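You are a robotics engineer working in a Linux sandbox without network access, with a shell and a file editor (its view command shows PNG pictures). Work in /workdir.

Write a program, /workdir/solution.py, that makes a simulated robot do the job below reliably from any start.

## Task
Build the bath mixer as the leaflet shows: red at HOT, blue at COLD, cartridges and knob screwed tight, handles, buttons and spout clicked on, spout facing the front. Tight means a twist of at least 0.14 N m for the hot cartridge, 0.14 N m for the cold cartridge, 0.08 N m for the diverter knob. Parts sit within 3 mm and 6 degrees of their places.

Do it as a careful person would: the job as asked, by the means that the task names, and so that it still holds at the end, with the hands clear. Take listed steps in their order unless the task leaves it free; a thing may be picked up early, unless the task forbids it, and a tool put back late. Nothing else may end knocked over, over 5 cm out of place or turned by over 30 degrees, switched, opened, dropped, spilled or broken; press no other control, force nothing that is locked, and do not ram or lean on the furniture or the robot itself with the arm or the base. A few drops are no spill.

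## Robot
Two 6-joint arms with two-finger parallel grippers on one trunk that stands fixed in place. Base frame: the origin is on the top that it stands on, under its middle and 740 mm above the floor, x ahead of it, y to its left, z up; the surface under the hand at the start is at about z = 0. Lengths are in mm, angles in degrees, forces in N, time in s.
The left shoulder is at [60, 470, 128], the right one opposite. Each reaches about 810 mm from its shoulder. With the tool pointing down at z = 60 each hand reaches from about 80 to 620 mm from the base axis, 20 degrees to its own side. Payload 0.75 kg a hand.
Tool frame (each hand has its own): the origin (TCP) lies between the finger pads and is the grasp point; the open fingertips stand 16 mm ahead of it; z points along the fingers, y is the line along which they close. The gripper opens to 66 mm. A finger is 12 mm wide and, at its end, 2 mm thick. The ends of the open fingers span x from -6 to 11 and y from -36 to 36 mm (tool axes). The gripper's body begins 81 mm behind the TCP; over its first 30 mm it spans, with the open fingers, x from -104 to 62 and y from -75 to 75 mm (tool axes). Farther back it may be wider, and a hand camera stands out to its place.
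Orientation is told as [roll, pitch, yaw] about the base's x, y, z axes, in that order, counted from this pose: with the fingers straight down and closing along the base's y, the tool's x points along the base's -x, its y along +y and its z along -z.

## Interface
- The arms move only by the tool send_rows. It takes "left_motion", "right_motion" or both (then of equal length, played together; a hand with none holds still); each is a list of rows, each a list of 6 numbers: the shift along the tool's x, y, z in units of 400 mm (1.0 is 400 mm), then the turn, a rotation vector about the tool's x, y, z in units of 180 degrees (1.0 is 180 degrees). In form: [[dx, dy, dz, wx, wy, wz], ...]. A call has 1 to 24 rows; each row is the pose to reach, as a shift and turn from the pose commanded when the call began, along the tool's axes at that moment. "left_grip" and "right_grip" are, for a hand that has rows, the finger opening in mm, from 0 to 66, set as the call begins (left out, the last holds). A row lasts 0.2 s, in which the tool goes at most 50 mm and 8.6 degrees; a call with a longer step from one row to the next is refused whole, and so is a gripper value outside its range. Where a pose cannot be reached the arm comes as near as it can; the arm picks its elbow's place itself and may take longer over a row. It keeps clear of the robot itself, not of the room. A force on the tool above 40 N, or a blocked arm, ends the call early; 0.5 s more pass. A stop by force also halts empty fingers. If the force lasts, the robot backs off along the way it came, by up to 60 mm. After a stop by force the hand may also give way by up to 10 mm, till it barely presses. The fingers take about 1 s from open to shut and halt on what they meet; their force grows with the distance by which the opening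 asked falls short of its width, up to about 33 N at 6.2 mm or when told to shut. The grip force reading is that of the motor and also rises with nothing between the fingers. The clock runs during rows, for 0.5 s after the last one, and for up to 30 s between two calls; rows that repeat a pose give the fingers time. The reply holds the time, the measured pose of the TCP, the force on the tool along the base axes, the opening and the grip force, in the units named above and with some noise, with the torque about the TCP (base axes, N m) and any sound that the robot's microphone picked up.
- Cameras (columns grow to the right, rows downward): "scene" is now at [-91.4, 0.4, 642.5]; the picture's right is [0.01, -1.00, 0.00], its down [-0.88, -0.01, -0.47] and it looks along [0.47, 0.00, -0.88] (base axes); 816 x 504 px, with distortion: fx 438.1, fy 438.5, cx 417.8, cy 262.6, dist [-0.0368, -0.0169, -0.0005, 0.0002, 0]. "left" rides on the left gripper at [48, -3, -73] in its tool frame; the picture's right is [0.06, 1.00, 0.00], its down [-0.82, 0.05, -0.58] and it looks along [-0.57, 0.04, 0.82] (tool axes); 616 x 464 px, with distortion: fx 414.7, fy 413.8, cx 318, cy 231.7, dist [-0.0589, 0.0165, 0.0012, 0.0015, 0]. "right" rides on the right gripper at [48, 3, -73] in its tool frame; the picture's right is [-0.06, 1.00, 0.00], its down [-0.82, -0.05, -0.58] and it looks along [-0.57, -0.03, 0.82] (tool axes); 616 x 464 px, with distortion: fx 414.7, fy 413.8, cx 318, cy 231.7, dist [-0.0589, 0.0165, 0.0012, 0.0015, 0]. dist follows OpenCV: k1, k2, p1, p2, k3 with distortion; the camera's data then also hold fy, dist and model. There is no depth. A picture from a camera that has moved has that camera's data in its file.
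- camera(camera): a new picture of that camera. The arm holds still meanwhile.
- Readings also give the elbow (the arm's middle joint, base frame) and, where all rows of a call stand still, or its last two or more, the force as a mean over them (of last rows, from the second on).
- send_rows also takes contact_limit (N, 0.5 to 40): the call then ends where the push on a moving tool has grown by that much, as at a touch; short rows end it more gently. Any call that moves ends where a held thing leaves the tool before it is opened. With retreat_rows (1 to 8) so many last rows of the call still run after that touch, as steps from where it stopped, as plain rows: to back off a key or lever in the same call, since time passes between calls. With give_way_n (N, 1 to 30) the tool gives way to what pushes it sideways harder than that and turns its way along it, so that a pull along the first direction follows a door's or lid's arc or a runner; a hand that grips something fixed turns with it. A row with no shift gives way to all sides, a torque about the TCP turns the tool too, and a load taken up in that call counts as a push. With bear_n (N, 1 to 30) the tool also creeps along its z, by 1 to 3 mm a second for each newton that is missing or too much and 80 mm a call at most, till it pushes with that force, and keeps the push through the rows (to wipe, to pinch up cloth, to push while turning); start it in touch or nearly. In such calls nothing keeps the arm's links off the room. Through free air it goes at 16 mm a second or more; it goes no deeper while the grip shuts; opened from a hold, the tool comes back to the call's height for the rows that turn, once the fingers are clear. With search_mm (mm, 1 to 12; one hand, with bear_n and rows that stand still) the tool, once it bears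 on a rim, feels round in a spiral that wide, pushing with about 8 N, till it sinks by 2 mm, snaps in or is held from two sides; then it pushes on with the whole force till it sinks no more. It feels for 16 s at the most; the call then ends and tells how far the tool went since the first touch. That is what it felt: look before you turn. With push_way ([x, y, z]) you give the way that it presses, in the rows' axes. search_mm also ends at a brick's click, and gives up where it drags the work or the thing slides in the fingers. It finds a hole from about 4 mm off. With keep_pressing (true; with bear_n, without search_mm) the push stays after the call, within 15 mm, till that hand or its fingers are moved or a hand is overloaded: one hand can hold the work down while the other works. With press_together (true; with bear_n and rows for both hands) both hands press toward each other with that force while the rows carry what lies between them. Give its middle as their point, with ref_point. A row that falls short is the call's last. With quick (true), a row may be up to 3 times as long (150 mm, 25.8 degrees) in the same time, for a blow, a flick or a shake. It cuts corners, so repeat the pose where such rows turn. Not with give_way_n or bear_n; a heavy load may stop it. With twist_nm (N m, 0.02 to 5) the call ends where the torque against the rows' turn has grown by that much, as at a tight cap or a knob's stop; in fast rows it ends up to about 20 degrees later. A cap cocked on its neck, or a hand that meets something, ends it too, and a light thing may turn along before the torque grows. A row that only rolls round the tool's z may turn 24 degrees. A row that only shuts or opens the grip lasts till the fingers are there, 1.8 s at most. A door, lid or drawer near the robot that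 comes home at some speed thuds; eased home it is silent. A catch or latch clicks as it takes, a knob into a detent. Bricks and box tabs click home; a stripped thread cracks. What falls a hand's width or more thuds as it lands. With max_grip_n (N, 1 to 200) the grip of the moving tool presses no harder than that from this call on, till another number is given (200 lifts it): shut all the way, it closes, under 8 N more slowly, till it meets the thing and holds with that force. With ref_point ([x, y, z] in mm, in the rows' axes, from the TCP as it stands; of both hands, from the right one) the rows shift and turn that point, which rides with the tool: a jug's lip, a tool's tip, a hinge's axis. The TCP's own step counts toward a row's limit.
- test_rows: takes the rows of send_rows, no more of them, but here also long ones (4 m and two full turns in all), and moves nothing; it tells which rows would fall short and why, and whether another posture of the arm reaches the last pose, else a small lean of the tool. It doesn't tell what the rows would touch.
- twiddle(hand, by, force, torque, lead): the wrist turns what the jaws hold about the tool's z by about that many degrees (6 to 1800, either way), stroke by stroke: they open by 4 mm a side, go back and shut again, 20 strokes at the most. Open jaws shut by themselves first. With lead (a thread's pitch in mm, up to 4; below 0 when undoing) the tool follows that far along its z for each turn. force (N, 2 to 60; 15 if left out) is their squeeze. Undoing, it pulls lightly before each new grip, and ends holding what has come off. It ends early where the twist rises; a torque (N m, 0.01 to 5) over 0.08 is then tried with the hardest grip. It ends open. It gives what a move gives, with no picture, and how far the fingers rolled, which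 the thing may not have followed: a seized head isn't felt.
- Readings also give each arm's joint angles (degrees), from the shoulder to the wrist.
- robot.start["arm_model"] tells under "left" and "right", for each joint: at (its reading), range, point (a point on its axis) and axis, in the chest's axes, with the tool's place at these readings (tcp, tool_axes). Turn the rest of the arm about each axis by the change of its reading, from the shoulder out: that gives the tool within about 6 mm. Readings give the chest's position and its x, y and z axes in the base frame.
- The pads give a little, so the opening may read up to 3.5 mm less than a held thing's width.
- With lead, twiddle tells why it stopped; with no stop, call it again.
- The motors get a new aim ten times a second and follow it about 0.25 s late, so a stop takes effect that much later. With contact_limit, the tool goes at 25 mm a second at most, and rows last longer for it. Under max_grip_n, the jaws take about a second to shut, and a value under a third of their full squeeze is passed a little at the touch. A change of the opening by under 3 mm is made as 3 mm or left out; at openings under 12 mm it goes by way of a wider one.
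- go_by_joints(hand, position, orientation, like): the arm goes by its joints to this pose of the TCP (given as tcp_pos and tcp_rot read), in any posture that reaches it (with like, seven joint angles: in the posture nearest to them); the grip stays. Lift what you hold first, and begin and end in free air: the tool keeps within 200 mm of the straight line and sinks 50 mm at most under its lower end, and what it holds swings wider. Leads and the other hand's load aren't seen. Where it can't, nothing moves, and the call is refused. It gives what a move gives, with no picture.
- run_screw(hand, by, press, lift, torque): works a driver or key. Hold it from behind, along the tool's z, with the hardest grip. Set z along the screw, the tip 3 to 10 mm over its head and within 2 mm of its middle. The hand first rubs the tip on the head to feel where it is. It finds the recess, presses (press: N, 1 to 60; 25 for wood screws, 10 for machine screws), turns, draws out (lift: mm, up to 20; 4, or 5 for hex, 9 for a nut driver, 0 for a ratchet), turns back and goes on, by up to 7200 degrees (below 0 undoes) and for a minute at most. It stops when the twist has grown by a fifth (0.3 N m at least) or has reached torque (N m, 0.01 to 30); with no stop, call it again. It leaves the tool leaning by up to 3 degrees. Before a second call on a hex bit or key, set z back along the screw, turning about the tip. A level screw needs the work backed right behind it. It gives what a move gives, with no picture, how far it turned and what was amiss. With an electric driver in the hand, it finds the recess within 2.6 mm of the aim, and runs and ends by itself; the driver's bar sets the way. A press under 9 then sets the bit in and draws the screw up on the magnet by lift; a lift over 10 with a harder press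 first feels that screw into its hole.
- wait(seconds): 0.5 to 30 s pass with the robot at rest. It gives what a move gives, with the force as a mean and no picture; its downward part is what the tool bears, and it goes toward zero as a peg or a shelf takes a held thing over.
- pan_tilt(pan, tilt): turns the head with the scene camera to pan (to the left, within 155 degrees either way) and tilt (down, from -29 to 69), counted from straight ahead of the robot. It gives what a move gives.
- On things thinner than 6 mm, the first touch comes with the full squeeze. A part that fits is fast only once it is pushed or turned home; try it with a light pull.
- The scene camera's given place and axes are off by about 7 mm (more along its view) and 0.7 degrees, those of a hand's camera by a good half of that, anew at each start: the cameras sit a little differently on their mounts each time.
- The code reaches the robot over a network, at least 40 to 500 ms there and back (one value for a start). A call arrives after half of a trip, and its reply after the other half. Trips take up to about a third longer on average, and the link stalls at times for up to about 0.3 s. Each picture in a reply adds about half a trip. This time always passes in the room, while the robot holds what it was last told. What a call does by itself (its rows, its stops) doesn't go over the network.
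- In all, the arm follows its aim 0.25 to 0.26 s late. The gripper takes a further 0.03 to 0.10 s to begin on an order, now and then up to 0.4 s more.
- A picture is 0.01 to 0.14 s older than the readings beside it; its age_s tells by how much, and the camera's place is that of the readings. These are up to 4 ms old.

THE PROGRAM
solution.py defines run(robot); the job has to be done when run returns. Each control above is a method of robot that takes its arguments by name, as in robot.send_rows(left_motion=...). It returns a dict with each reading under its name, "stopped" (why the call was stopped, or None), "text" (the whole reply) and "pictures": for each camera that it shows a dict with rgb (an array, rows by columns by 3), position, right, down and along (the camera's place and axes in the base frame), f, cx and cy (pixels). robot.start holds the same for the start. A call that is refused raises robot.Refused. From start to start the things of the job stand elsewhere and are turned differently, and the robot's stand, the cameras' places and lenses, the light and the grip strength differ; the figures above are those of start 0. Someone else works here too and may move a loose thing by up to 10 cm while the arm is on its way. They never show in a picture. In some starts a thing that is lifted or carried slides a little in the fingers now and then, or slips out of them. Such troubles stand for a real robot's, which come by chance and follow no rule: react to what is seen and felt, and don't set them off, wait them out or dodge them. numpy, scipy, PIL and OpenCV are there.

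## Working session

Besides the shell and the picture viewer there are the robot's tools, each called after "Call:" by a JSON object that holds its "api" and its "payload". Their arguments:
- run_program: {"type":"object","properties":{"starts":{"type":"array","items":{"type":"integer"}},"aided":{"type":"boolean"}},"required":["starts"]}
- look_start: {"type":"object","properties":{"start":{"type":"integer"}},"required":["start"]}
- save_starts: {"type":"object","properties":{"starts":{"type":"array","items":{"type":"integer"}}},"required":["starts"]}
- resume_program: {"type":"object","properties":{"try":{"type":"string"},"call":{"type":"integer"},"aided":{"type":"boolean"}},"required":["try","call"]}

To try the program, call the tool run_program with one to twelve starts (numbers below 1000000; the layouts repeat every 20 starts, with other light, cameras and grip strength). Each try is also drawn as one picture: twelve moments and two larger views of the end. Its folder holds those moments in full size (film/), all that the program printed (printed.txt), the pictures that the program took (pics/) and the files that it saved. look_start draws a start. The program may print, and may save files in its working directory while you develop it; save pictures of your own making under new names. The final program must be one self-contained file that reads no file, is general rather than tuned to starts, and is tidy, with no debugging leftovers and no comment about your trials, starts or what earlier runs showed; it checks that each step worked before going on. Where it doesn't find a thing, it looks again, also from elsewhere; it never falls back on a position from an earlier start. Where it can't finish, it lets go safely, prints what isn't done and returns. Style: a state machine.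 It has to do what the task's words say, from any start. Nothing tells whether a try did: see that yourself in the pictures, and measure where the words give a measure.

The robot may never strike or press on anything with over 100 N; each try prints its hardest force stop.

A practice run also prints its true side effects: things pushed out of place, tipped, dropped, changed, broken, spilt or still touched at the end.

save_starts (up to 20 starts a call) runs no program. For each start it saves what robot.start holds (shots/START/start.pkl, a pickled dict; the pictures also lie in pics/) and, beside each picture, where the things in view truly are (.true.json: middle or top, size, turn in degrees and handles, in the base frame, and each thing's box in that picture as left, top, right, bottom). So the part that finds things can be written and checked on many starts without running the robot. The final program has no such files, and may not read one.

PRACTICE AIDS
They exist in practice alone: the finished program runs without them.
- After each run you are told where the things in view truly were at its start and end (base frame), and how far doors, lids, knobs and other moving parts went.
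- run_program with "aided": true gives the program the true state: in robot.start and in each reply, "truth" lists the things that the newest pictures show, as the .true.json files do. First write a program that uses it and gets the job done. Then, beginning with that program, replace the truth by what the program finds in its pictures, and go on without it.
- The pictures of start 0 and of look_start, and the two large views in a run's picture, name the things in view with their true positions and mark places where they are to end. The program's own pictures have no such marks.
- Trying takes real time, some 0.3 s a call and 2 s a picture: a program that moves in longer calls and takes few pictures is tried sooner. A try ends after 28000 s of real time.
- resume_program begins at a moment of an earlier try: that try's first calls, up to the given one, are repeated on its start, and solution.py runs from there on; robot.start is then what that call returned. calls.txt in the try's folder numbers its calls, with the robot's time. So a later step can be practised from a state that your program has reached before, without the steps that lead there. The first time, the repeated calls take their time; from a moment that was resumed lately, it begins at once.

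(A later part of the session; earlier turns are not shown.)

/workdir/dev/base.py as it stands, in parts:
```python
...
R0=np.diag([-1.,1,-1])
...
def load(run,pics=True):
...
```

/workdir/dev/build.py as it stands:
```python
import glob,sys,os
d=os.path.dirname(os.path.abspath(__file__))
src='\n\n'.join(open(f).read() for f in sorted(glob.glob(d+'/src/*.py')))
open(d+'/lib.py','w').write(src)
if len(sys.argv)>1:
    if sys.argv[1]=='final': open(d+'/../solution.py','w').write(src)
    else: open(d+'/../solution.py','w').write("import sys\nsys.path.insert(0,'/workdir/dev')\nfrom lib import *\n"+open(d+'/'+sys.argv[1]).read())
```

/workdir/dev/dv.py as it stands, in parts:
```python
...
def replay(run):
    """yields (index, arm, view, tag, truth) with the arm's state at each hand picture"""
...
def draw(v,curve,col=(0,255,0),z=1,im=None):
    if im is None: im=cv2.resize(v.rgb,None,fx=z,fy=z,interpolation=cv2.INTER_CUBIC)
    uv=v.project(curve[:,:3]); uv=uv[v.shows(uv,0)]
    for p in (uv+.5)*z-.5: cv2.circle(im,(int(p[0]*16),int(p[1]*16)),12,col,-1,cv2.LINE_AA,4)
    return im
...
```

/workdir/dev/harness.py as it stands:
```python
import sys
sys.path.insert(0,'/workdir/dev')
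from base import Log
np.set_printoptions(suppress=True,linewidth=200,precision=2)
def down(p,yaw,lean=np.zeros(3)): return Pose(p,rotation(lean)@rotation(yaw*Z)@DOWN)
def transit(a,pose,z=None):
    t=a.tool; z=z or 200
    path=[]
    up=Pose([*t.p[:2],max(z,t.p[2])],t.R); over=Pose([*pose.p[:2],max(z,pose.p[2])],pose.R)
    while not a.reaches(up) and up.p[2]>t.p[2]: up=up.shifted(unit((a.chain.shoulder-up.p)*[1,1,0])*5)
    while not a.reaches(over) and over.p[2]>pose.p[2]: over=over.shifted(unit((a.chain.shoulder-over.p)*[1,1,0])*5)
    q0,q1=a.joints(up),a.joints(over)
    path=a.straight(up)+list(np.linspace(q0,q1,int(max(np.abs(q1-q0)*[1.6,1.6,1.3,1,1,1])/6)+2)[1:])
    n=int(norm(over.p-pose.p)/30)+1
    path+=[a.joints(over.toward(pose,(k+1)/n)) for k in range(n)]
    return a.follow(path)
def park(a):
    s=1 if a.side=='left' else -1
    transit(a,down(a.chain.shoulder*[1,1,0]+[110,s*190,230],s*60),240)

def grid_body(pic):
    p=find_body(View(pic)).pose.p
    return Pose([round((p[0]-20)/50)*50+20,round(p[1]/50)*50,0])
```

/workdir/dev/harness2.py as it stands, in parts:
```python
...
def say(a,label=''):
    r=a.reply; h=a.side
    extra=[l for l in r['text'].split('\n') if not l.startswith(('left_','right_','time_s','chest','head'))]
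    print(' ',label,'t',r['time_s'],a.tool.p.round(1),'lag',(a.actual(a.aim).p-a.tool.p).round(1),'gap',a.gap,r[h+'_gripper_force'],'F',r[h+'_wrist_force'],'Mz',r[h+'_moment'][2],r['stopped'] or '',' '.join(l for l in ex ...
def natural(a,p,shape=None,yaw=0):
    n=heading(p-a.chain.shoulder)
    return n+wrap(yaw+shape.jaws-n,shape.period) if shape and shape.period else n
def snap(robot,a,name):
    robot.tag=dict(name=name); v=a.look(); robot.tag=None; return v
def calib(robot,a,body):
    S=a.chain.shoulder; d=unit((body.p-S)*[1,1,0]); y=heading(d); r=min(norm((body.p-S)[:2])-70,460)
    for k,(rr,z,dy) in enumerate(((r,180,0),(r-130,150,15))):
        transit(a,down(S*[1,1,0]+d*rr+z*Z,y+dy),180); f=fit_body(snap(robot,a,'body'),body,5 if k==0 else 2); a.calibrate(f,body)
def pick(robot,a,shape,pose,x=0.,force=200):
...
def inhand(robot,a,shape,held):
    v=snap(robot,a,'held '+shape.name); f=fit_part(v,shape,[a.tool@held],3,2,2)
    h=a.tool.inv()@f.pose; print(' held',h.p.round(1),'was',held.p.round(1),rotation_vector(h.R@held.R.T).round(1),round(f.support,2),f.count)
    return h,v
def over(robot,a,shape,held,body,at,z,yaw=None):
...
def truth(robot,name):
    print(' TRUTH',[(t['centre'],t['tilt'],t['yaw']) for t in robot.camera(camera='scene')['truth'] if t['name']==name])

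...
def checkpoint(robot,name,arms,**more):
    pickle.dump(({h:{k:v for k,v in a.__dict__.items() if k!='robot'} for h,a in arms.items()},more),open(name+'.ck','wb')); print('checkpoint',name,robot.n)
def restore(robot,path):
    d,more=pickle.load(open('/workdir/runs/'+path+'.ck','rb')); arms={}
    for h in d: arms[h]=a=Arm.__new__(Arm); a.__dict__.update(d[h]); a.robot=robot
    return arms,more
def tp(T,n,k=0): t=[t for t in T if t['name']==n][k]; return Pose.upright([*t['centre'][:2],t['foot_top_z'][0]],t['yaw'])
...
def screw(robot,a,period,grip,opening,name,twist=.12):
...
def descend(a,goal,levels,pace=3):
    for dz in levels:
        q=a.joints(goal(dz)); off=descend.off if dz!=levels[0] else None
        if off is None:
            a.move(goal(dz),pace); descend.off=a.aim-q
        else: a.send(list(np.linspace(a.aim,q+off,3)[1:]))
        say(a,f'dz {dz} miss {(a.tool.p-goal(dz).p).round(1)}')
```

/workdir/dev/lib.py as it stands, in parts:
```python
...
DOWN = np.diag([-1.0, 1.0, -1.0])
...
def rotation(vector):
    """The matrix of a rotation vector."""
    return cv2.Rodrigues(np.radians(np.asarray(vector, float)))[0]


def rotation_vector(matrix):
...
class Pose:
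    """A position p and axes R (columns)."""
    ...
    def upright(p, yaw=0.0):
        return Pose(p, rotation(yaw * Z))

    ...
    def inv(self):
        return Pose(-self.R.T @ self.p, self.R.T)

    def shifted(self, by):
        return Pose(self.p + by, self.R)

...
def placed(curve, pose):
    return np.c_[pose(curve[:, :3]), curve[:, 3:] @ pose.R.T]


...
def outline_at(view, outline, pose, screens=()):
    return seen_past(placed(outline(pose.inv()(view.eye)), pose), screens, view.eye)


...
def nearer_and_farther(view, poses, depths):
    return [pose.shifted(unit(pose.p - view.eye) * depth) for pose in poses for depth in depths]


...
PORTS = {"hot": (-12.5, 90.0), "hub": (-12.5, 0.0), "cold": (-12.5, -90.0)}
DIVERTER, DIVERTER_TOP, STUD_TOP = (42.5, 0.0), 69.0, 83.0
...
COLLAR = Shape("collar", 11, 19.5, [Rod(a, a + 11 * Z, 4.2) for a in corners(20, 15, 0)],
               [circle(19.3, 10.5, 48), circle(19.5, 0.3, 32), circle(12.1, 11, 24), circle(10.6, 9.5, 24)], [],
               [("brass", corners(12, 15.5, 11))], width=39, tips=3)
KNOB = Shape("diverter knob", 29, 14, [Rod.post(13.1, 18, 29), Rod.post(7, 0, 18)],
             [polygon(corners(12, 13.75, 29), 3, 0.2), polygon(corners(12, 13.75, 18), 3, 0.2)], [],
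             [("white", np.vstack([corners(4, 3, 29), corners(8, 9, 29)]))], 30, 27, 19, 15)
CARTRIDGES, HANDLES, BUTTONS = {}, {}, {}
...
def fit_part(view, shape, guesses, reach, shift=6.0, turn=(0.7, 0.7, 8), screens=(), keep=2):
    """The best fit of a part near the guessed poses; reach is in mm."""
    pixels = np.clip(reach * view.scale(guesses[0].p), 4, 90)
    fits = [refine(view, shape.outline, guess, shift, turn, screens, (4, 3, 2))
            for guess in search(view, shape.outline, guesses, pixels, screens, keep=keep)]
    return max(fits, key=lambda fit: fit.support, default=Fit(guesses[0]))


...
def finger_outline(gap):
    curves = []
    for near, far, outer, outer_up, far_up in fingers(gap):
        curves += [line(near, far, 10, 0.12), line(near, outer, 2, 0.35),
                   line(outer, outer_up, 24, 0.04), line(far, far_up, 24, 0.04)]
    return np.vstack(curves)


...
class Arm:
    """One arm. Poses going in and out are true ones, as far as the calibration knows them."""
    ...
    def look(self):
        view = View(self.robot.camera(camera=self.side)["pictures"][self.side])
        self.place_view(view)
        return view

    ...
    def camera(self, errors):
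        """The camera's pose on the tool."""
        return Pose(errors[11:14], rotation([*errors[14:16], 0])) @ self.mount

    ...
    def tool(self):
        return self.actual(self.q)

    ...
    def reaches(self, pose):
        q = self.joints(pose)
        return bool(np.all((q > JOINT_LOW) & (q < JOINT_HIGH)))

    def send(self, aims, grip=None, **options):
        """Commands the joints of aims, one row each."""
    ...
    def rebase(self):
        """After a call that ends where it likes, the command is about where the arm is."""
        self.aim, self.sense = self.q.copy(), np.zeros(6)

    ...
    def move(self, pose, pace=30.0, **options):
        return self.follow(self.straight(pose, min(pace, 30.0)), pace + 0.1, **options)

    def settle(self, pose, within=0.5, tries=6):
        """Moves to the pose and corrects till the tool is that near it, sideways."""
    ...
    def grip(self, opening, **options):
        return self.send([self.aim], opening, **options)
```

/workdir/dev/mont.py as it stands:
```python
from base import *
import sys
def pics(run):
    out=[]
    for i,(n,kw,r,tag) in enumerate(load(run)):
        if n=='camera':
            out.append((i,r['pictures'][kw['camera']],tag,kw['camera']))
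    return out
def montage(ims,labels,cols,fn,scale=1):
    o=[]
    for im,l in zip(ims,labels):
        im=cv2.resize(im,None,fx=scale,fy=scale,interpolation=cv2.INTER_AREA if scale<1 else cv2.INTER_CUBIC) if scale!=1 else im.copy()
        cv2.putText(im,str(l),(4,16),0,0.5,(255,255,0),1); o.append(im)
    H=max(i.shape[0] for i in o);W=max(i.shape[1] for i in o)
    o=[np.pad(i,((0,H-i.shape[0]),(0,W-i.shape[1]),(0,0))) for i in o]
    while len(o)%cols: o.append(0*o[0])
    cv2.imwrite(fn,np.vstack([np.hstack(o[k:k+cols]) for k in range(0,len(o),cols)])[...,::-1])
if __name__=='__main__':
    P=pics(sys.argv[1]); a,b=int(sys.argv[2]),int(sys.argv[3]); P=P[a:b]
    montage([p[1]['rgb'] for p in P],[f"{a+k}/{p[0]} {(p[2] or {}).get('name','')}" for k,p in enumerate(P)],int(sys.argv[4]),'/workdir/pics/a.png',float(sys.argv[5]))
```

View /workdir/pics/a.png

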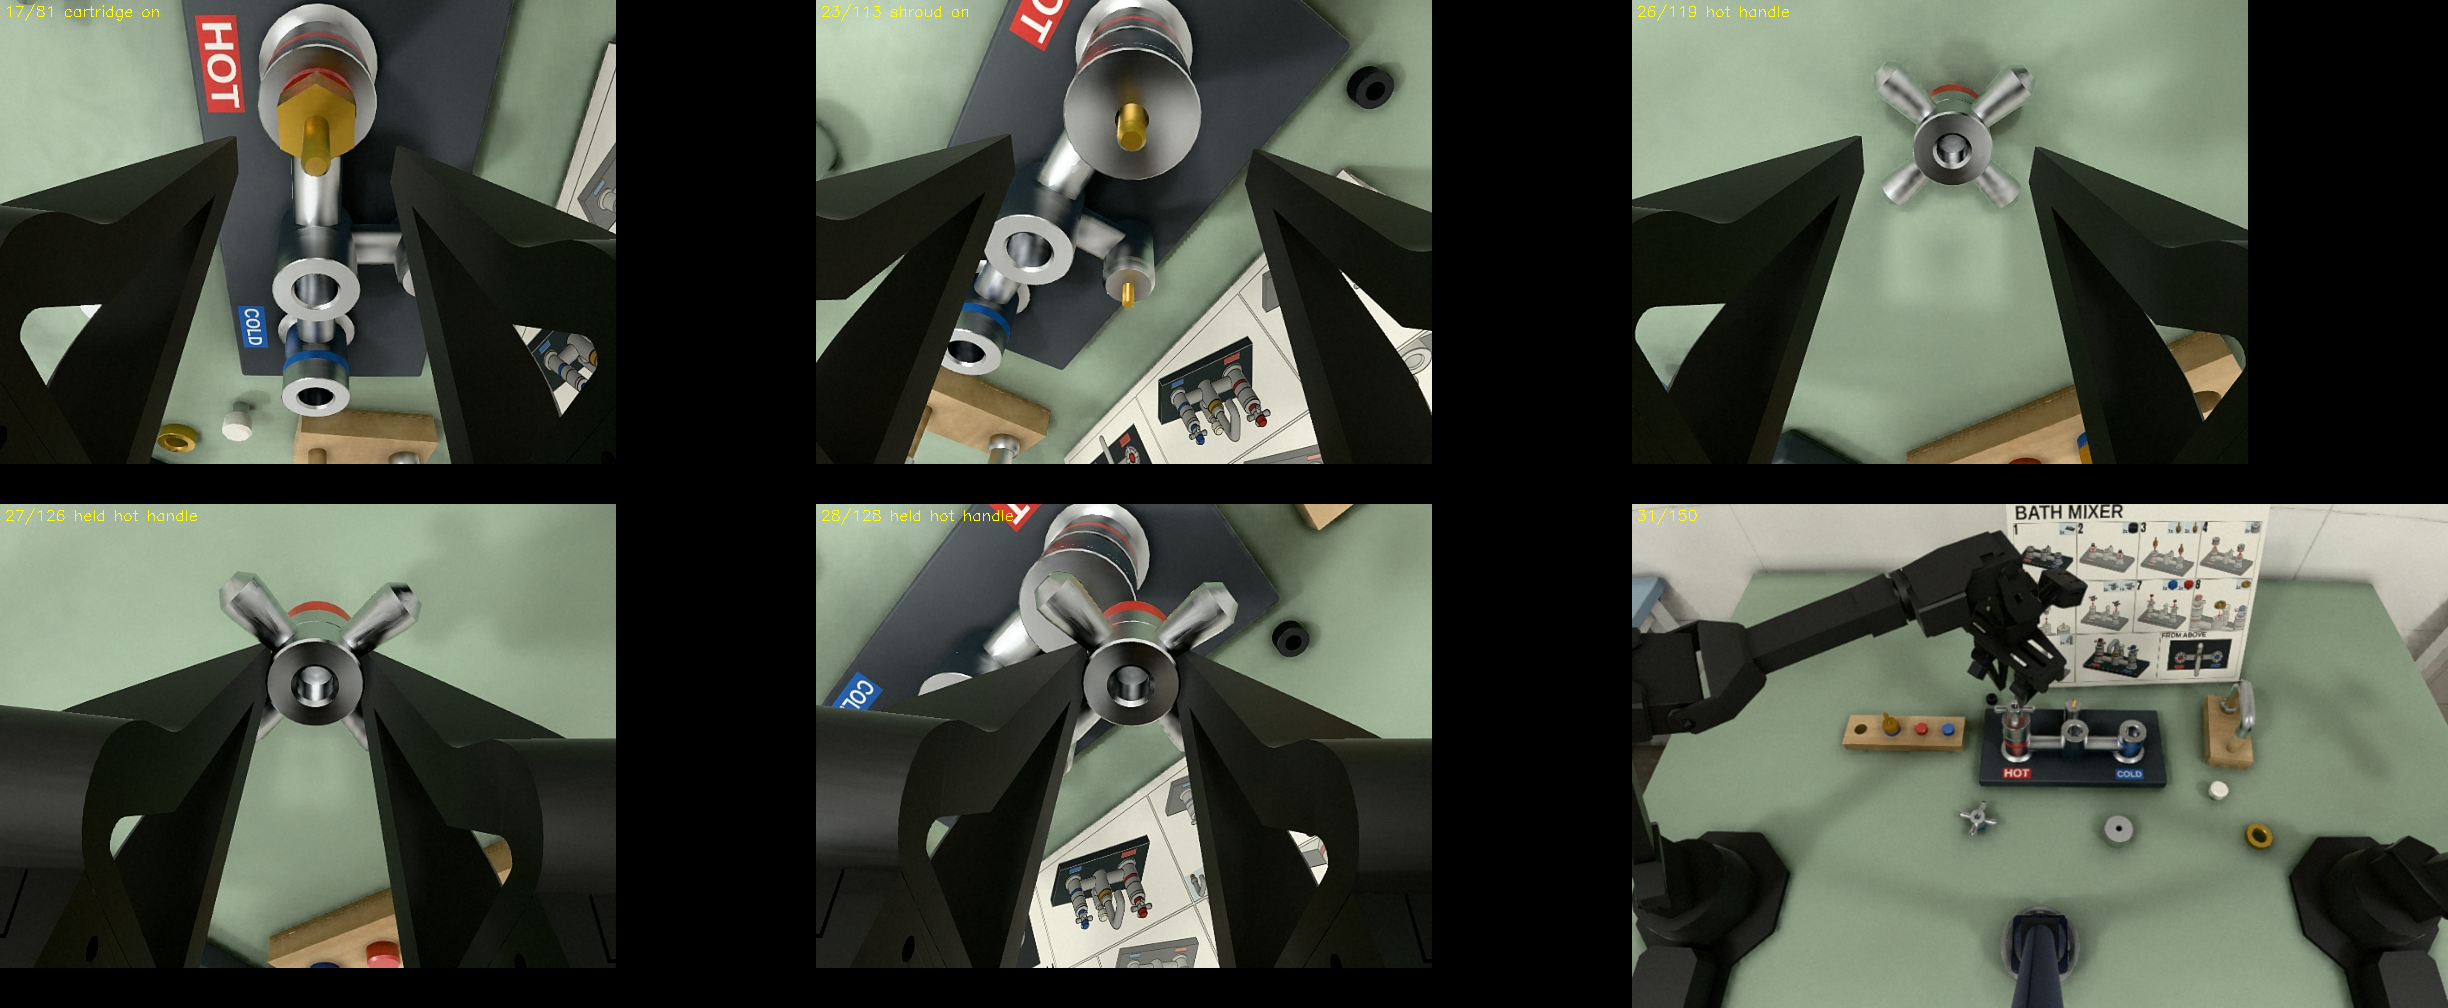

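```bash
cd /workdir/dev; cat > t11.py <<'E'
from dv import *
ims=[];lab=[]
for i,a,v,tag,tr in replay('/workdir/runs/014_start13'):
    if i in(126,128):
        H=HANDLES['hot']; R0=rotation(45*Z)@DOWN
        g=a.tool@Pose([0,0,29.7],DOWN@rotation(45*Z))
        for reach in (3,8):
            f=fit_part(v,H,nearer_and_farther(v,[g],(-3,0,3)),reach,4,3)
            h=a.tool.inv()@f.pose; print(i,reach,h.p,rotation_vector(h.R@(DOWN@rotation(45*Z)).T),f.support,f.count,a.gap)
        im=draw(v,outline_at(v,H.outline,f.pose),z=3); im=draw(v,placed(finger_outline(a.gap),a.tool),(255,0,255),3,im)
        ims.append(im[150:850,550:1400]);lab.append(i)
montage(ims,lab,2,'/workdir/pics/a.png')
E
python3 t11.py
```

```text
126 3 [ 0.37  0.25 34.11] [-0.5  -1.71 -0.26] 0.4935064935064935 77 22.9
126 8 [ 3.94  0.18 29.93] [-0.65  0.27 -0.96] 0.8194444444444444 72 22.9
128 3 [ 0.26  0.28 34.26] [-1.   -1.77 -0.3 ] 0.5789473684210527 76 22.7
128 8 [ 3.93  0.11 30.18] [-0.52  0.54  0.97] 0.8904109589041096 73 22.7
```

View /workdir/pics/a.png

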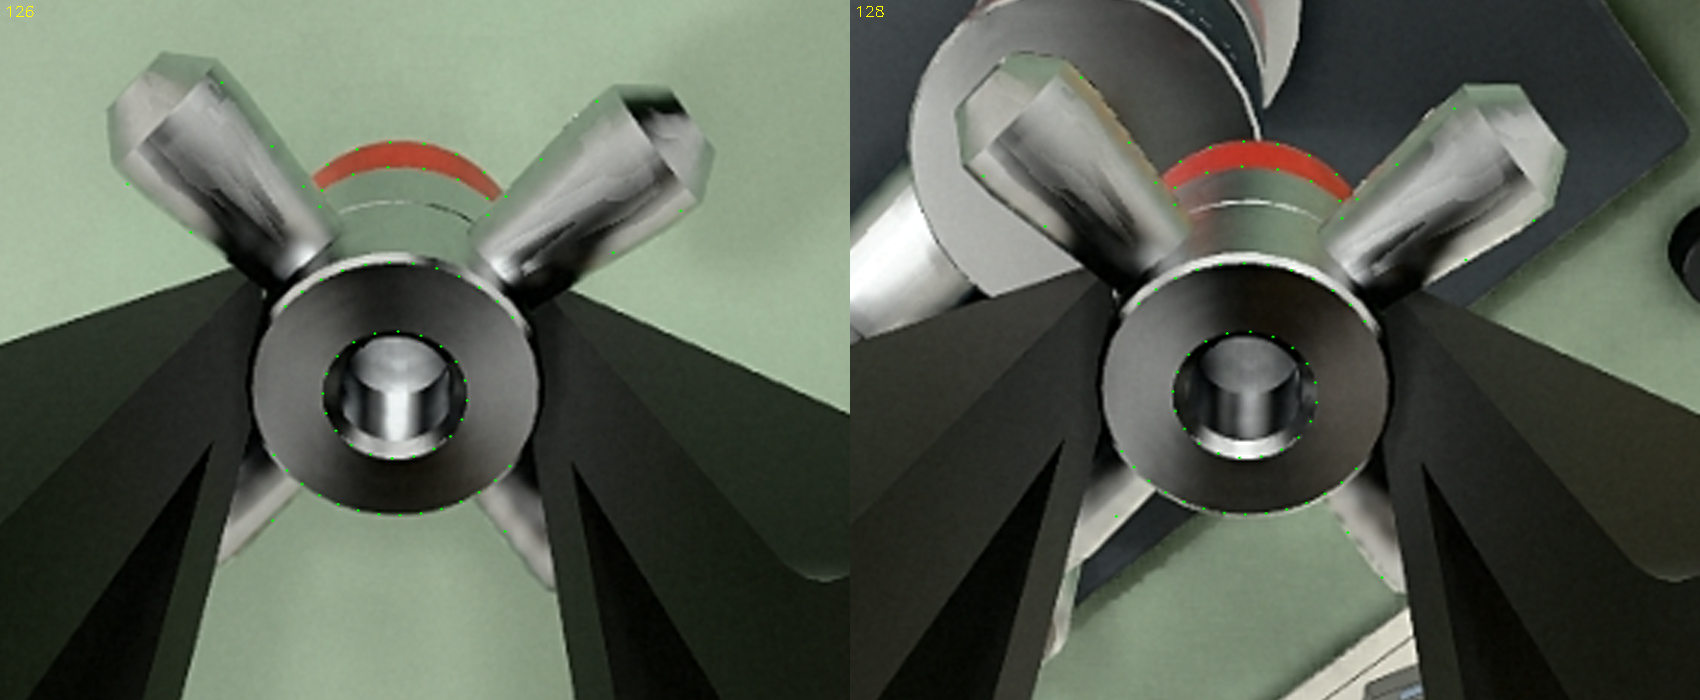

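```bash
cd /workdir/dev
sed -i 's/f=fit_part(v,shape,\[a.tool@held\],3,2,2)/f=fit_part(v,shape,nearer_and_farther(v,[a.tool@held],(-3,0,3)),7,4,3)/' harness2.py
cat > e7.py <<'E'
exec(open('/workdir/dev/harness2.py').read())
def run(robot):
    robot=Log(robot); arms,m=restore(robot,'014_start13/handle'); a=arms['left']; body,T=m['body'],m['T']; at=PORTS['hot']
    H=HANDLES['hot']; held,v=inhand(robot,a,H,m['held'])
    g=Pose.upright(body([*at,124]))@held.inv()
    a.settle(g.shifted([2,1.5,4]),.6); say(a,'over'); print((a.tool@held).p-body([*at,124]))
    a.move(a.tool.shifted(-4*Z),2); say(a,'touch'); print((a.tool@held).p-body([*at,124]))
    a.send([a.aim]*10,bear_n=25,search_mm=5); say(a,'search'); a.rebase(); print((a.tool@held).p-body([*at,124])); truth(robot,'hot cross handle')
    a.send([a.aim]*2); say(a,'after')
    a.send([a.aim]*15,bear_n=28); say(a,'bear'); a.rebase(); print((a.tool@held).p-body([*at,124])); truth(robot,'hot cross handle')
    a.send([a.aim]*2); say(a,'after')
    a.grip(40); say(a,'open'); a.move(a.tool.shifted(45*Z)); snap(robot,a,'handle on'); truth(robot,'hot cross handle')
    checkpoint(robot,'handled',arms,body=body,T=T)
    B=BUTTONS['cold']; t=tp(T,'cold index button'); print(t.p)
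    held=pick(robot,a,B,t,3.4,15)
    p=np.array([230,200,0.]); g=Pose.upright(p,(down(p,natural(a,p))@held).yaw)@held.inv()
    transit(a,g.shifted(10*Z),150); descend(a,lambda dz:g.shifted(dz*Z),[4,1,-1,-3]); truth(robot,'cold index button')
    a.grip(36); say(a,'open'); a.move(a.tool.shifted(45*Z)); snap(robot,a,'button down'); truth(robot,'cold index button')
    B=BUTTONS['hot']; held=pick(robot,a,B,tp(T,'hot index button'),3.4,200)
    goal,held=over(robot,a,B,held,body,at,134)
    checkpoint(robot,'button',arms,body=body,T=T,held=held,goal=goal(0))
    descend(a,goal,[0,-3,-6,-9,-12,-15,-18,-21,-24,-27,-30]); truth(robot,'hot index button')
    a.move(a.tool.shifted(.5*Z)); a.grip(40); a.move(a.tool.shifted(45*Z)); snap(robot,a,'button on'); truth(robot,'hot index button')
E
python3 build.py e7.py
```

```text
(no output)
```

Call:
{"api": "resume_program", "payload": {"try": "014_start13", "call": 133, "aided": true}}

```text
start 13: the program ran to its end; ended at 275 s after 69 calls; force stops 0; side effects: none; picture: runs/015_start13/film.png
truly, at the start (base frame, mm): valve seat middle [227.0, 246.0, 6.0], turned -45.0 degrees; valve shroud middle [444.0, 236.0, 14.0], turned 11.0 degrees; valve seat middle [425.0, 92.0, 6.0], turned -111.0 degrees; valve shroud middle [167.0, -115.0, 14.0], turned -171.0 degrees; spout collar middle [164.0, -334.0, 6.0], turned 10.0 degrees; hot cartridge middle [350.0, 308.0, 35.0], turned -91.0 degrees; hot cross handle middle [159.0, 299.0, 14.0], turned 4.0 degrees; hot index button middle [347.0, 203.0, 20.0], turned -91.0 degrees; cold cartridge middle [348.0, 253.0, 35.0], turned -91.0 degrees; cold cross handle middle [185.0, 96.0, 14.0], turned -105.0 degrees; cold index button middle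 [346.0, 158.0, 20.0], turned -91.0 degrees; bath spout middle [352.0, -318.0, 62.0], turned -98.0 degrees; diverter knob middle [236.0, -279.0, 15.0], turned -111.0 degrees; bath mixer body middle [320.0, -50.0, 42.0], turned -90.0 degrees; mixer leaflet middle [560.0, -154.0, 133.0], turned -86.0 degrees; spout block middle [354.0, -319.0, 36.0], turned -98.0 degrees
truly, at the end (base frame, mm): valve shroud middle [308.0, 39.0, 92.0], turned -17.0 degrees; valve seat middle [425.0, 92.0, 6.0], turned -111.0 degrees; valve shroud middle [167.0, -115.0, 14.0], turned -171.0 degrees; spout collar middle [164.0, -334.0, 6.0], turned 10.0 degrees; hot cross handle middle [308.0, 40.0, 122.0], turned -4.0 degrees; hot index button middle [308.0, 40.0, 137.0], turned -107.0 degrees; cold cartridge middle [346.0, 254.0, 35.0], turned -91.0 degrees; cold cross handle middle [185.0, 96.0, 14.0], turned -105.0 degrees; cold index button middle [232.0, 198.0, 9.0], turned -101.0 degrees; bath spout middle [352.0, -318.0, 62.0], turned -98.0 degrees; diverter knob middle [236.0, -279.0, 15.0], turned -111.0 degrees; bath mixer body middle [320.0, -50.0, 42.0], turned -90.0 degrees; cartridge block middle [346.0, 234.0, 9.0], turned -91.0 degrees; mixer leaflet middle [560.0, -154.0, 133.0], turned -86.0 degrees; spout block middle [354.0, -319.0, 36.0], turned -98.0 degrees
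 15.4] gap 19.4 13.2 F [-0.3, 1.7, 13.8] Mz 0.05  
  dz -3 miss [ 1.4 -1.8  2.8] t 239.8 [233.1 195.7  22.9] lag [-3.9  1.1 13.7] gap 19.6 13.0 F [-2.3, 3.7, 18.6] Mz 0.08  
 TRUTH [([232.0, 198.0, 9.0], 3, -101.0)]
  open t 241.0 [232.9 195.9  18. ] lag [-3.7  0.9 18.6] gap 35.5 0.1 F [1.4, -0.1, 4.7] Mz 0.05  
 TRUTH [([232.0, 198.0, 9.0], 0, -101.0)]
 fit hot button [-2.   1.1  0.1] -91 0.93
 fit hot button [-0.1  0.1  0.4] -91 0.89
  at t 249.4 [346.7 201.9  35.2] lag [-1.3  1.1 20.9] gap 43.6 0.1 F [-0.1, 0.9, 3.6] Mz 0.08  
  shut t 251.9 [347.  201.5  34.9] lag [-1.6  1.4 21.2] gap 19.3 30.1 F [-1.2, 1.3, 3.8] Mz 0.02  
  lifted t 253.1 [345.1 203.1  71.7] lag [ 1.2 -0.9 33.7] gap 19.3 30.2 F [1.1, -1.4, -6.1] Mz -0.03  
 held [ 3.3  0.1 23.7] was [ 3.3  0.  23.3] [-0.4  0.4 -0. ] 0.85 40
 held [ 3.3  0.1 23.6] was [ 3.3  0.1 23.7] [ 0. -0. -0.] 0.78 40
 body [-0.4  0.   0.4] 0.6 225
  over t 259.5 [309.1  37.6 161.6] lag [-7.   3.8 36.5] gap 19.3 30.0 F [9.8, -15.0, 1.4] Mz -0.01  
 miss [0.4 0.4 3.5]
checkpoint button 52
  dz 0 miss [-0.  -0.3  1.1] t 260.6 [308.7  36.9 159.2] lag [-6.3  2.9 35.5] gap 19.3 29.9 F [8.8, -15.7, 4.3] Mz 0.0  
  dz -3 miss [-0.2 -0.7  2.4] t 261.6 [308.5  36.5 157.5] lag [-5.9  3.1 34.2] gap 19.3 29.5 F [7.0, -12.0, 1.9] Mz 0.0  
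  dz -6 miss [-0.3 -0.3  1.1] t 262.7 [308.4  36.9 153.2] lag [-5.7  2.5 35.5] gap 19.3 30.3 F [9.5, -17.5, 4.0] Mz 0.01  
  dz -9 miss [ 0.1 -0.8  4.4] t 263.7 [308.8  36.4 153.4] lag [-6.   2.8 32.2] gap 19.3 29.4 F [8.5, -14.2, 5.3] Mz 0.02  
  dz -12 miss [ 0.1 -0.8  7.2] t 264.8 [308.8  36.4 153.3] lag [-5.9  2.5 29.3] gap 19.3 29.6 F [7.2, -12.6, 7.2] Mz 0.04  
  dz -15 miss [ 0.1 -0.8 10.1] t 265.8 [308.8  36.4 153.2] lag [-5.8  2.3 26.4] gap 19.3 29.7 F [5.5, -7.5, 8.0] Mz -0.01  
  dz -18 miss [-0.2 -0.1 12.1] t 266.9 [308.5  37.1 152.2] lag [-5.3  1.4 24.5] gap 19.3 29.9 F [5.3, -8.0, 10.6] Mz -0.02  heard: snap
  dz -21 miss [-0.2  0.  15.1] t 267.9 [308.5  37.2 152.2] lag [-5.2  1.1 21.5] gap 19.3 29.9 F [5.3, -8.7, 12.8] Mz 0.02  
  dz -24 miss [-0.1  0.  18.1] t 269.1 [308.6  37.2 152.2] lag [-5.2  0.9 18.5] gap 19.3 30.1 F [2.7, -5.7, 14.5] Mz 0.02  
  dz -27 miss [-0.2  0.  21.1] t 270.1 [308.5  37.2 152.2] lag [-5.   0.7 15.5] gap 19.3 29.7 F [2.7, -3.3, 17.0] Mz 0.02  
  dz -30 miss [-0.2  0.  24.1] t 271.2 [308.5  37.2 152.2] lag [-4.9  0.4 12.5] gap 19.3 30.4 F [0.5, -1.0, 18.2] Mz 0.0  
 TRUTH [([308.0, 40.0, 137.0], 1, -107.0)]
 TRUTH [([308.0, 40.0, 137.0], 0, -107.0)]
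```

```bash
cd /workdir; cut -c1-420 runs/015_start13/printed.txt | head -36
```

```text
 held [ 3.9  0.1 30.4] was [-1.4  1.4 30. ] [-1.2 -0.1 -0.8] 0.82 73
  over t 193.0 [312.2  38.9 157.8] lag [-1.1 -0.1  2.8] gap 22.7 30.1 F [6.3, -11.0, 2.1] Mz 0.06  
[2.18 1.46 3.42]
  touch t 194.2 [312.   39.  155.2] lag [-0.9 -0.2  1.4] gap 22.7 30.1 F [7.5, -13.3, 7.4] Mz 0.02  
[2.02 1.53 0.8 ]
  search t 211.8 [309.6  38.  138.9] lag [0. 0. 0.] gap 22.7 29.8 F [-6.0, 10.8, -6.6] Mz 0.02 stopped in row 10 (left hand): it sank and bears again, or is held from two sides; the commanded pose is now the measured one the left tool went since the first touch: [-2.6, -1.1, -16.3] heard: snap stopped in row 10 (left hand): it sank and bears again, or is held from two sides; the commanded pose is now the measured one
[ -0.02  -0.23 -15.63]
 TRUTH [([308.0, 40.0, 122.0], 1, -2.0)]
  after t 213.1 [309.5  38.  138.9] lag [ 0.1 -0.   0. ] gap 22.7 29.9 F [-7.0, 11.5, -6.6] Mz 0.01  
  bear t 216.8 [309.2  38.1 138.8] lag [ 0.4 -0.1  0.1] gap 22.7 29.3 F [-5.7, 7.8, 32.3] Mz 0.09  
[  0.07  -0.77 -15.76]
 TRUTH [([308.0, 40.0, 122.0], 1, -2.0)]
  after t 218.1 [309.2  38.1 138.8] lag [0. 0. 0.] gap 22.7 29.7 F [-5.7, 9.2, 31.7] Mz 0.07  
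  open t 219.1 [305.3  33.3 134.9] lag [3.9 4.9 3.9] gap 39.8 0.1 F [-5.2, 2.2, 25.8] Mz 0.29  
 TRUTH [([308.0, 40.0, 122.0], 0, -4.0)]
checkpoint handled 15
[346. 158.  11.]
 fit cold button [-1.1  0.5  0.1] -91 0.81
 fit cold button [-0.1  0.3  0.3] -91 0.87
  at t 227.3 [347.1 156.5  36.2] lag [-3.1  0.6 20.2] gap 42.7 0.0 F [-0.6, -0.8, 4.2] Mz -0.04  
  shut t 230.4 [346.5 156.3  34.5] lag [-2.5  0.8 21.8] gap 19.4 13.2 F [1.3, -0.2, 3.0] Mz 0.02  
  lifted t 231.6 [344.3 158.5  71.4] lag [ 0.5 -2.2 34.8] gap 19.4 13.0 F [1.1, -1.9, -5.9] Mz 0.02  
 held [ 2.9  0.1 23.2] was [ 2.9  0.  23.1] [-0.4  0.1 -0. ] 0.85 40
  dz 4 miss [ 1.1 -1.  -1.5] t 236.6 [232.8 196.5  25.6] lag [-3.8  0.6 18. ] gap 19.4 13.3 F [1.3, 0.3, 4.5] Mz 0.03  
  dz 1 miss [ 0.8 -1.  -0.8] t 237.7 [232.5 196.5  23.3] lag [-3.3  0.4 17.3] gap 19.4 12.6 F [0.7, 1.1, 10.5] Mz 0.05  
  dz -1 miss [ 0.9 -1.1  1.1] t 238.7 [232.6 196.4  23.2] lag [-3.4  0.4 15.4] gap 19.4 13.2 F [-0.3, 1.7, 13.8] Mz 0.05  
  dz -3 miss [ 1.4 -1.8  2.8] t 239.8 [233.1 195.7  22.9] lag [-3.9  1.1 13.7] gap 19.6 13.0 F [-2.3, 3.7, 18.6] Mz 0.08  
 TRUTH [([232.0, 198.0, 9.0], 3, -101.0)]
  open t 241.0 [232.9 195.9  18. ] lag [-3.7  0.9 18.6] gap 35.5 0.1 F [1.4, -0.1, 4.7] Mz 0.05  
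 TRUTH [([232.0, 198.0, 9.0], 0, -101.0)]
 fit hot button [-2.   1.1  0.1] -91 0.93
 fit hot button [-0.1  0.1  0.4] -91 0.89
  at t 249.4 [346.7 201.9  35.2] lag [-1.3  1.1 20.9] gap 43.6 0.1 F [-0.1, 0.9, 3.6] Mz 0.08  
  shut t 251.9 [347.  201.5  34.9] lag [-1.6  1.4 21.2] gap 19.3 30.1 F [-1.2, 1.3, 3.8] Mz 0.02  
  lifted t 253.1 [345.1 203.1  71.7] lag [ 1.2 -0.9 33.7] gap 19.3 30.2 F [1.1, -1.4, -6.1] Mz -0.03  
 held [ 3.3  0.1 23.7] was [ 3.3  0.  23.3] [-0.4  0.4 -0. ] 0.85 40
```

```bash
cd /workdir/dev
cat > e8.py <<'E'
exec(open('/workdir/dev/harness2.py').read())
def run(robot):
    robot=Log(robot); arms={h:Arm(robot,h) for h in('left','right')}
    for a in arms.values(): park(a)
    r=robot.camera(camera='scene'); body=grid_body(r['pictures']['scene'])
    import json; T=json.load(open('/workdir/shots/13/pics/000_scene.true.json'))['things']
    a=arms['right']; calib(robot,a,body)
    held=pick(robot,a,KNOB,tp(T,'diverter knob'),0,15)
    goal,held=over(robot,a,KNOB,held,body,DIVERTER,83)
    checkpoint(robot,'knob',arms,body=body,T=T,held=held,goal=goal(0))
    descend(a,goal,[0,-3,-6,-9,-12,-14]); truth(robot,'diverter knob')
    screw(robot,a,30,15,38,'diverter knob',.1); snap(robot,a,'knob on')
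    checkpoint(robot,'knobbed',arms,body=body,T=T)
    held=pick(robot,a,COLLAR,tp(T,'spout collar'),3.4,15)
    goal,held=over(robot,a,COLLAR,held,body,PORTS['hub'],78)
    descend(a,goal,[1,-1,-3,-5]); truth(robot,'spout collar')
    a.grip(56); say(a,'open'); a.move(a.tool.shifted(45*Z)); snap(robot,a,'collar on'); truth(robot,'spout collar')
    checkpoint(robot,'collar',arms,body=body,T=T)
    a.grip(66)
    s=tp(T,'bath spout'); c=np.array([*s.p[:2],60])
    for yaw,lean,d in((0,0,120),(90,0,120),(-60,0,120),(-8,35,110),(82,30,110),(172,30,110),(-98,-10,130),(45,30,100)):
        g=down(c,yaw)@Pose([0,0,0],rotation(-lean*Y))@Pose([15,0,-d])
        if not a.reaches(g): print('no',yaw); continue
        transit(a,g,200); robot.tag=dict(name='spout',cam=a.tool@a.camera(a.errors)); a.look(); robot.tag=None
    print([t for t in T if 'spout' in t['name'] or 'knob' in t['name']])
E
python3 build.py e8.py
```

```text
(no output)
```

Call:
{"api": "run_program", "payload": {"starts": [13], "aided": true}}

```text
start 13: the program ran to its end; ended at 244 s after 136 calls; force stops 0; side effects: none; picture: runs/016_start13/film.png
truly, at the start (base frame, mm): valve seat middle [227.0, 246.0, 6.0], turned -45.0 degrees; valve shroud middle [444.0, 236.0, 14.0], turned 11.0 degrees; valve seat middle [425.0, 92.0, 6.0], turned -111.0 degrees; valve shroud middle [167.0, -115.0, 14.0], turned -171.0 degrees; spout collar middle [164.0, -334.0, 6.0], turned 10.0 degrees; hot cartridge middle [350.0, 308.0, 35.0], turned -91.0 degrees; hot cross handle middle [159.0, 299.0, 14.0], turned 4.0 degrees; hot index button middle [347.0, 203.0, 20.0], turned -91.0 degrees; cold cartridge middle [348.0, 253.0, 35.0], turned -91.0 degrees; cold cross handle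 middle [185.0, 96.0, 14.0], turned -105.0 degrees; cold index button middle [346.0, 158.0, 20.0], turned -91.0 degrees; bath spout middle [352.0, -318.0, 62.0], turned -98.0 degrees; diverter knob middle [236.0, -279.0, 15.0], turned -111.0 degrees; bath mixer body middle [320.0, -50.0, 42.0], turned -90.0 degrees; mixer leaflet middle [560.0, -154.0, 133.0], turned -86.0 degrees; spout block middle [354.0, -319.0, 36.0], turned -98.0 degrees
truly, at the end (base frame, mm): valve seat middle [227.0, 246.0, 6.0], turned -45.0 degrees; valve shroud middle [444.0, 236.0, 14.0], turned 11.0 degrees; valve seat middle [425.0, 92.0, 6.0], turned -111.0 degrees; valve shroud middle [167.0, -115.0, 14.0], turned -171.0 degrees; spout collar middle [310.0, -49.0, 84.0], turned 16.0 degrees; hot cartridge middle [350.0, 308.0, 35.0], turned -91.0 degrees; hot cross handle middle [159.0, 299.0, 14.0], turned 4.0 degrees; hot index button middle [347.0, 203.0, 20.0], turned -91.0 degrees; cold cartridge middle [348.0, 253.0, 35.0], turned -91.0 degrees; cold cross handle middle [185.0, 96.0, 14.0], turned -105.0 degrees; cold index button middle [346.0, 158.0, 20.0], turned -91.0 degrees; bath spout middle [352.0, -318.0, 62.0], turned -98.0 degrees; diverter knob middle [422.0, -12.0, 13.0], turned 126.0 degrees; spout block middle [354.0, -319.0, 36.0], turned -98.0 degrees; mixer leaflet middle [560.0, -154.0, 133.0], turned -86.0 degrees; bath mixer body middle [321.0, -50.0, 42.0], turned -90.0 degrees
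4.1 84.0 t 147.1 [364.5 -50.3  99.3] lag [-0.   0.4  0.1] gap 0.4 0.0 F [-0.7, -0.7, -0.6] Mz 0.04  
  roll 87.1 86.5 t 148.0 [364.6 -50.   99.3] lag [-0.2  0.1  0.1] gap 0.5 0.2 F [7.6, 9.6, 5.4] Mz 0.05  
  roll 90.1 89.6 t 148.8 [364.7 -50.1  99.3] lag [-0.3  0.2  0.1] gap 0.4 0.3 F [-2.4, -3.7, -0.4] Mz -0.01  
  roll 93.1 92.5 t 149.7 [364.6 -50.4  99.3] lag [-0.1  0.5  0.1] gap 0.2 0.2 F [-4.5, -5.5, -3.2] Mz 0.0  
 TRUTH [([422.0, -12.0, 13.0], 66, 126.0)]
checkpoint knobbed 84
 fit collar [-1.7 -0.4  0.9] 10 0.84
 fit collar [ 0.1 -0.4  0.3] 10 0.83
  at t 163.5 [ 164.3 -331.9   19.8] lag [-1.  -2.2 -2.8] gap 60.7 0.1 F [0.0, -0.2, 4.5] Mz 0.02  
  shut t 166.6 [ 164.4 -332.7   18.9] lag [-1.2 -1.4 -1.9] gap 37.3 13.1 F [3.9, 4.8, 2.7] Mz -0.06  
  lifted t 167.8 [ 165.2 -331.4   60.1] lag [1.2 1.2 2.6] gap 37.3 13.6 F [0.7, 0.5, -7.0] Mz -0.01  
 held [ 2.7 -0.1 18.7] was [ 2.8  0.  17.8] [ 0.3 -1.   0. ] 0.85 95
 held [ 3.  -0.  18.3] was [ 2.7 -0.1 18.7] [0.  0.4 0. ] 0.91 95
 body [ 0.8 -0.3  0.7] 0.79 121
  over t 179.9 [308.7 -47.  100.3] lag [2.8 1.4 9.1] gap 37.3 13.7 F [2.9, 4.4, -4.9] Mz 0.0  
 miss [-1.4  0.5  3.4]
  dz 1 miss [1.  0.6 2.3] t 180.7 [311.1 -47.  100.2] lag [ 1.3 -1.9 -4.1] gap 37.3 13.6 F [0.9, 3.1, 3.3] Mz -0.02  
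  dz -1 miss [1.  0.4 2.4] t 181.8 [311.1 -47.2  98.3] lag [ 1.3 -1.7 -4.2] gap 37.3 13.6 F [2.1, 2.9, 3.5] Mz 0.0  
  dz -3 miss [1.1 0.8 3.5] t 182.8 [311.2 -46.8  97.4] lag [ 1.2 -2.1 -5.3] gap 37.3 13.6 F [2.2, 3.3, 4.7] Mz 0.0  
  dz -5 miss [1.2 0.9 5.3] t 183.8 [311.3 -46.7  97.2] lag [ 1.  -2.3 -7.1] gap 37.3 13.3 F [3.4, 7.4, 10.1] Mz 0.0  
 TRUTH [([310.0, -49.0, 84.0], 0, 16.0)]
  open t 186.2 [311.2 -46.8  97.2] lag [ 1.1 -2.2 -7.1] gap 56.3 0.1 F [-2.1, -1.5, -1.7] Mz 0.02  
 TRUTH [([310.0, -49.0, 84.0], 0, 16.0)]
checkpoint collar 113
[{'name': 'spout collar', 'centre': [164.0, -334.0, 6.0], 'size': [39.0, 39.0, 11.0], 'yaw': 10.0, 'tilt': 0, 'foot_top_z': [0.0, 11.0], 'box': [612, 319, 641, 346]}, {'name': 'bath spout', 'centre': [352.0, -318.0, 62.0], 'size': [30.0, 114.0, 113.0], 'yaw': -98.0, 'tilt': 0, 'foot_top_z': [5.0, 118.0], 'box': [587, 175, 624, 235]}, {'name': 'diverter knob', 'centre': [236.0, -279.0, 15.0], 'size': [28.0, 28.0, 29.0], 'yaw': -111.0, 'tilt': 0, 'foot_top_z': [0.0, 29.0], 'box': [577, 277, 597, 297]}, {'name': 'spout block', 'centre': [354.0, -319.0, 36.0], 'size': [70.0, 130.0, 72.0], 'yaw': -98.0, 'tilt': 0, 'foot_top_z': [0.0, 73.0], 'box': [571, 191, 621, 266]}]
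```

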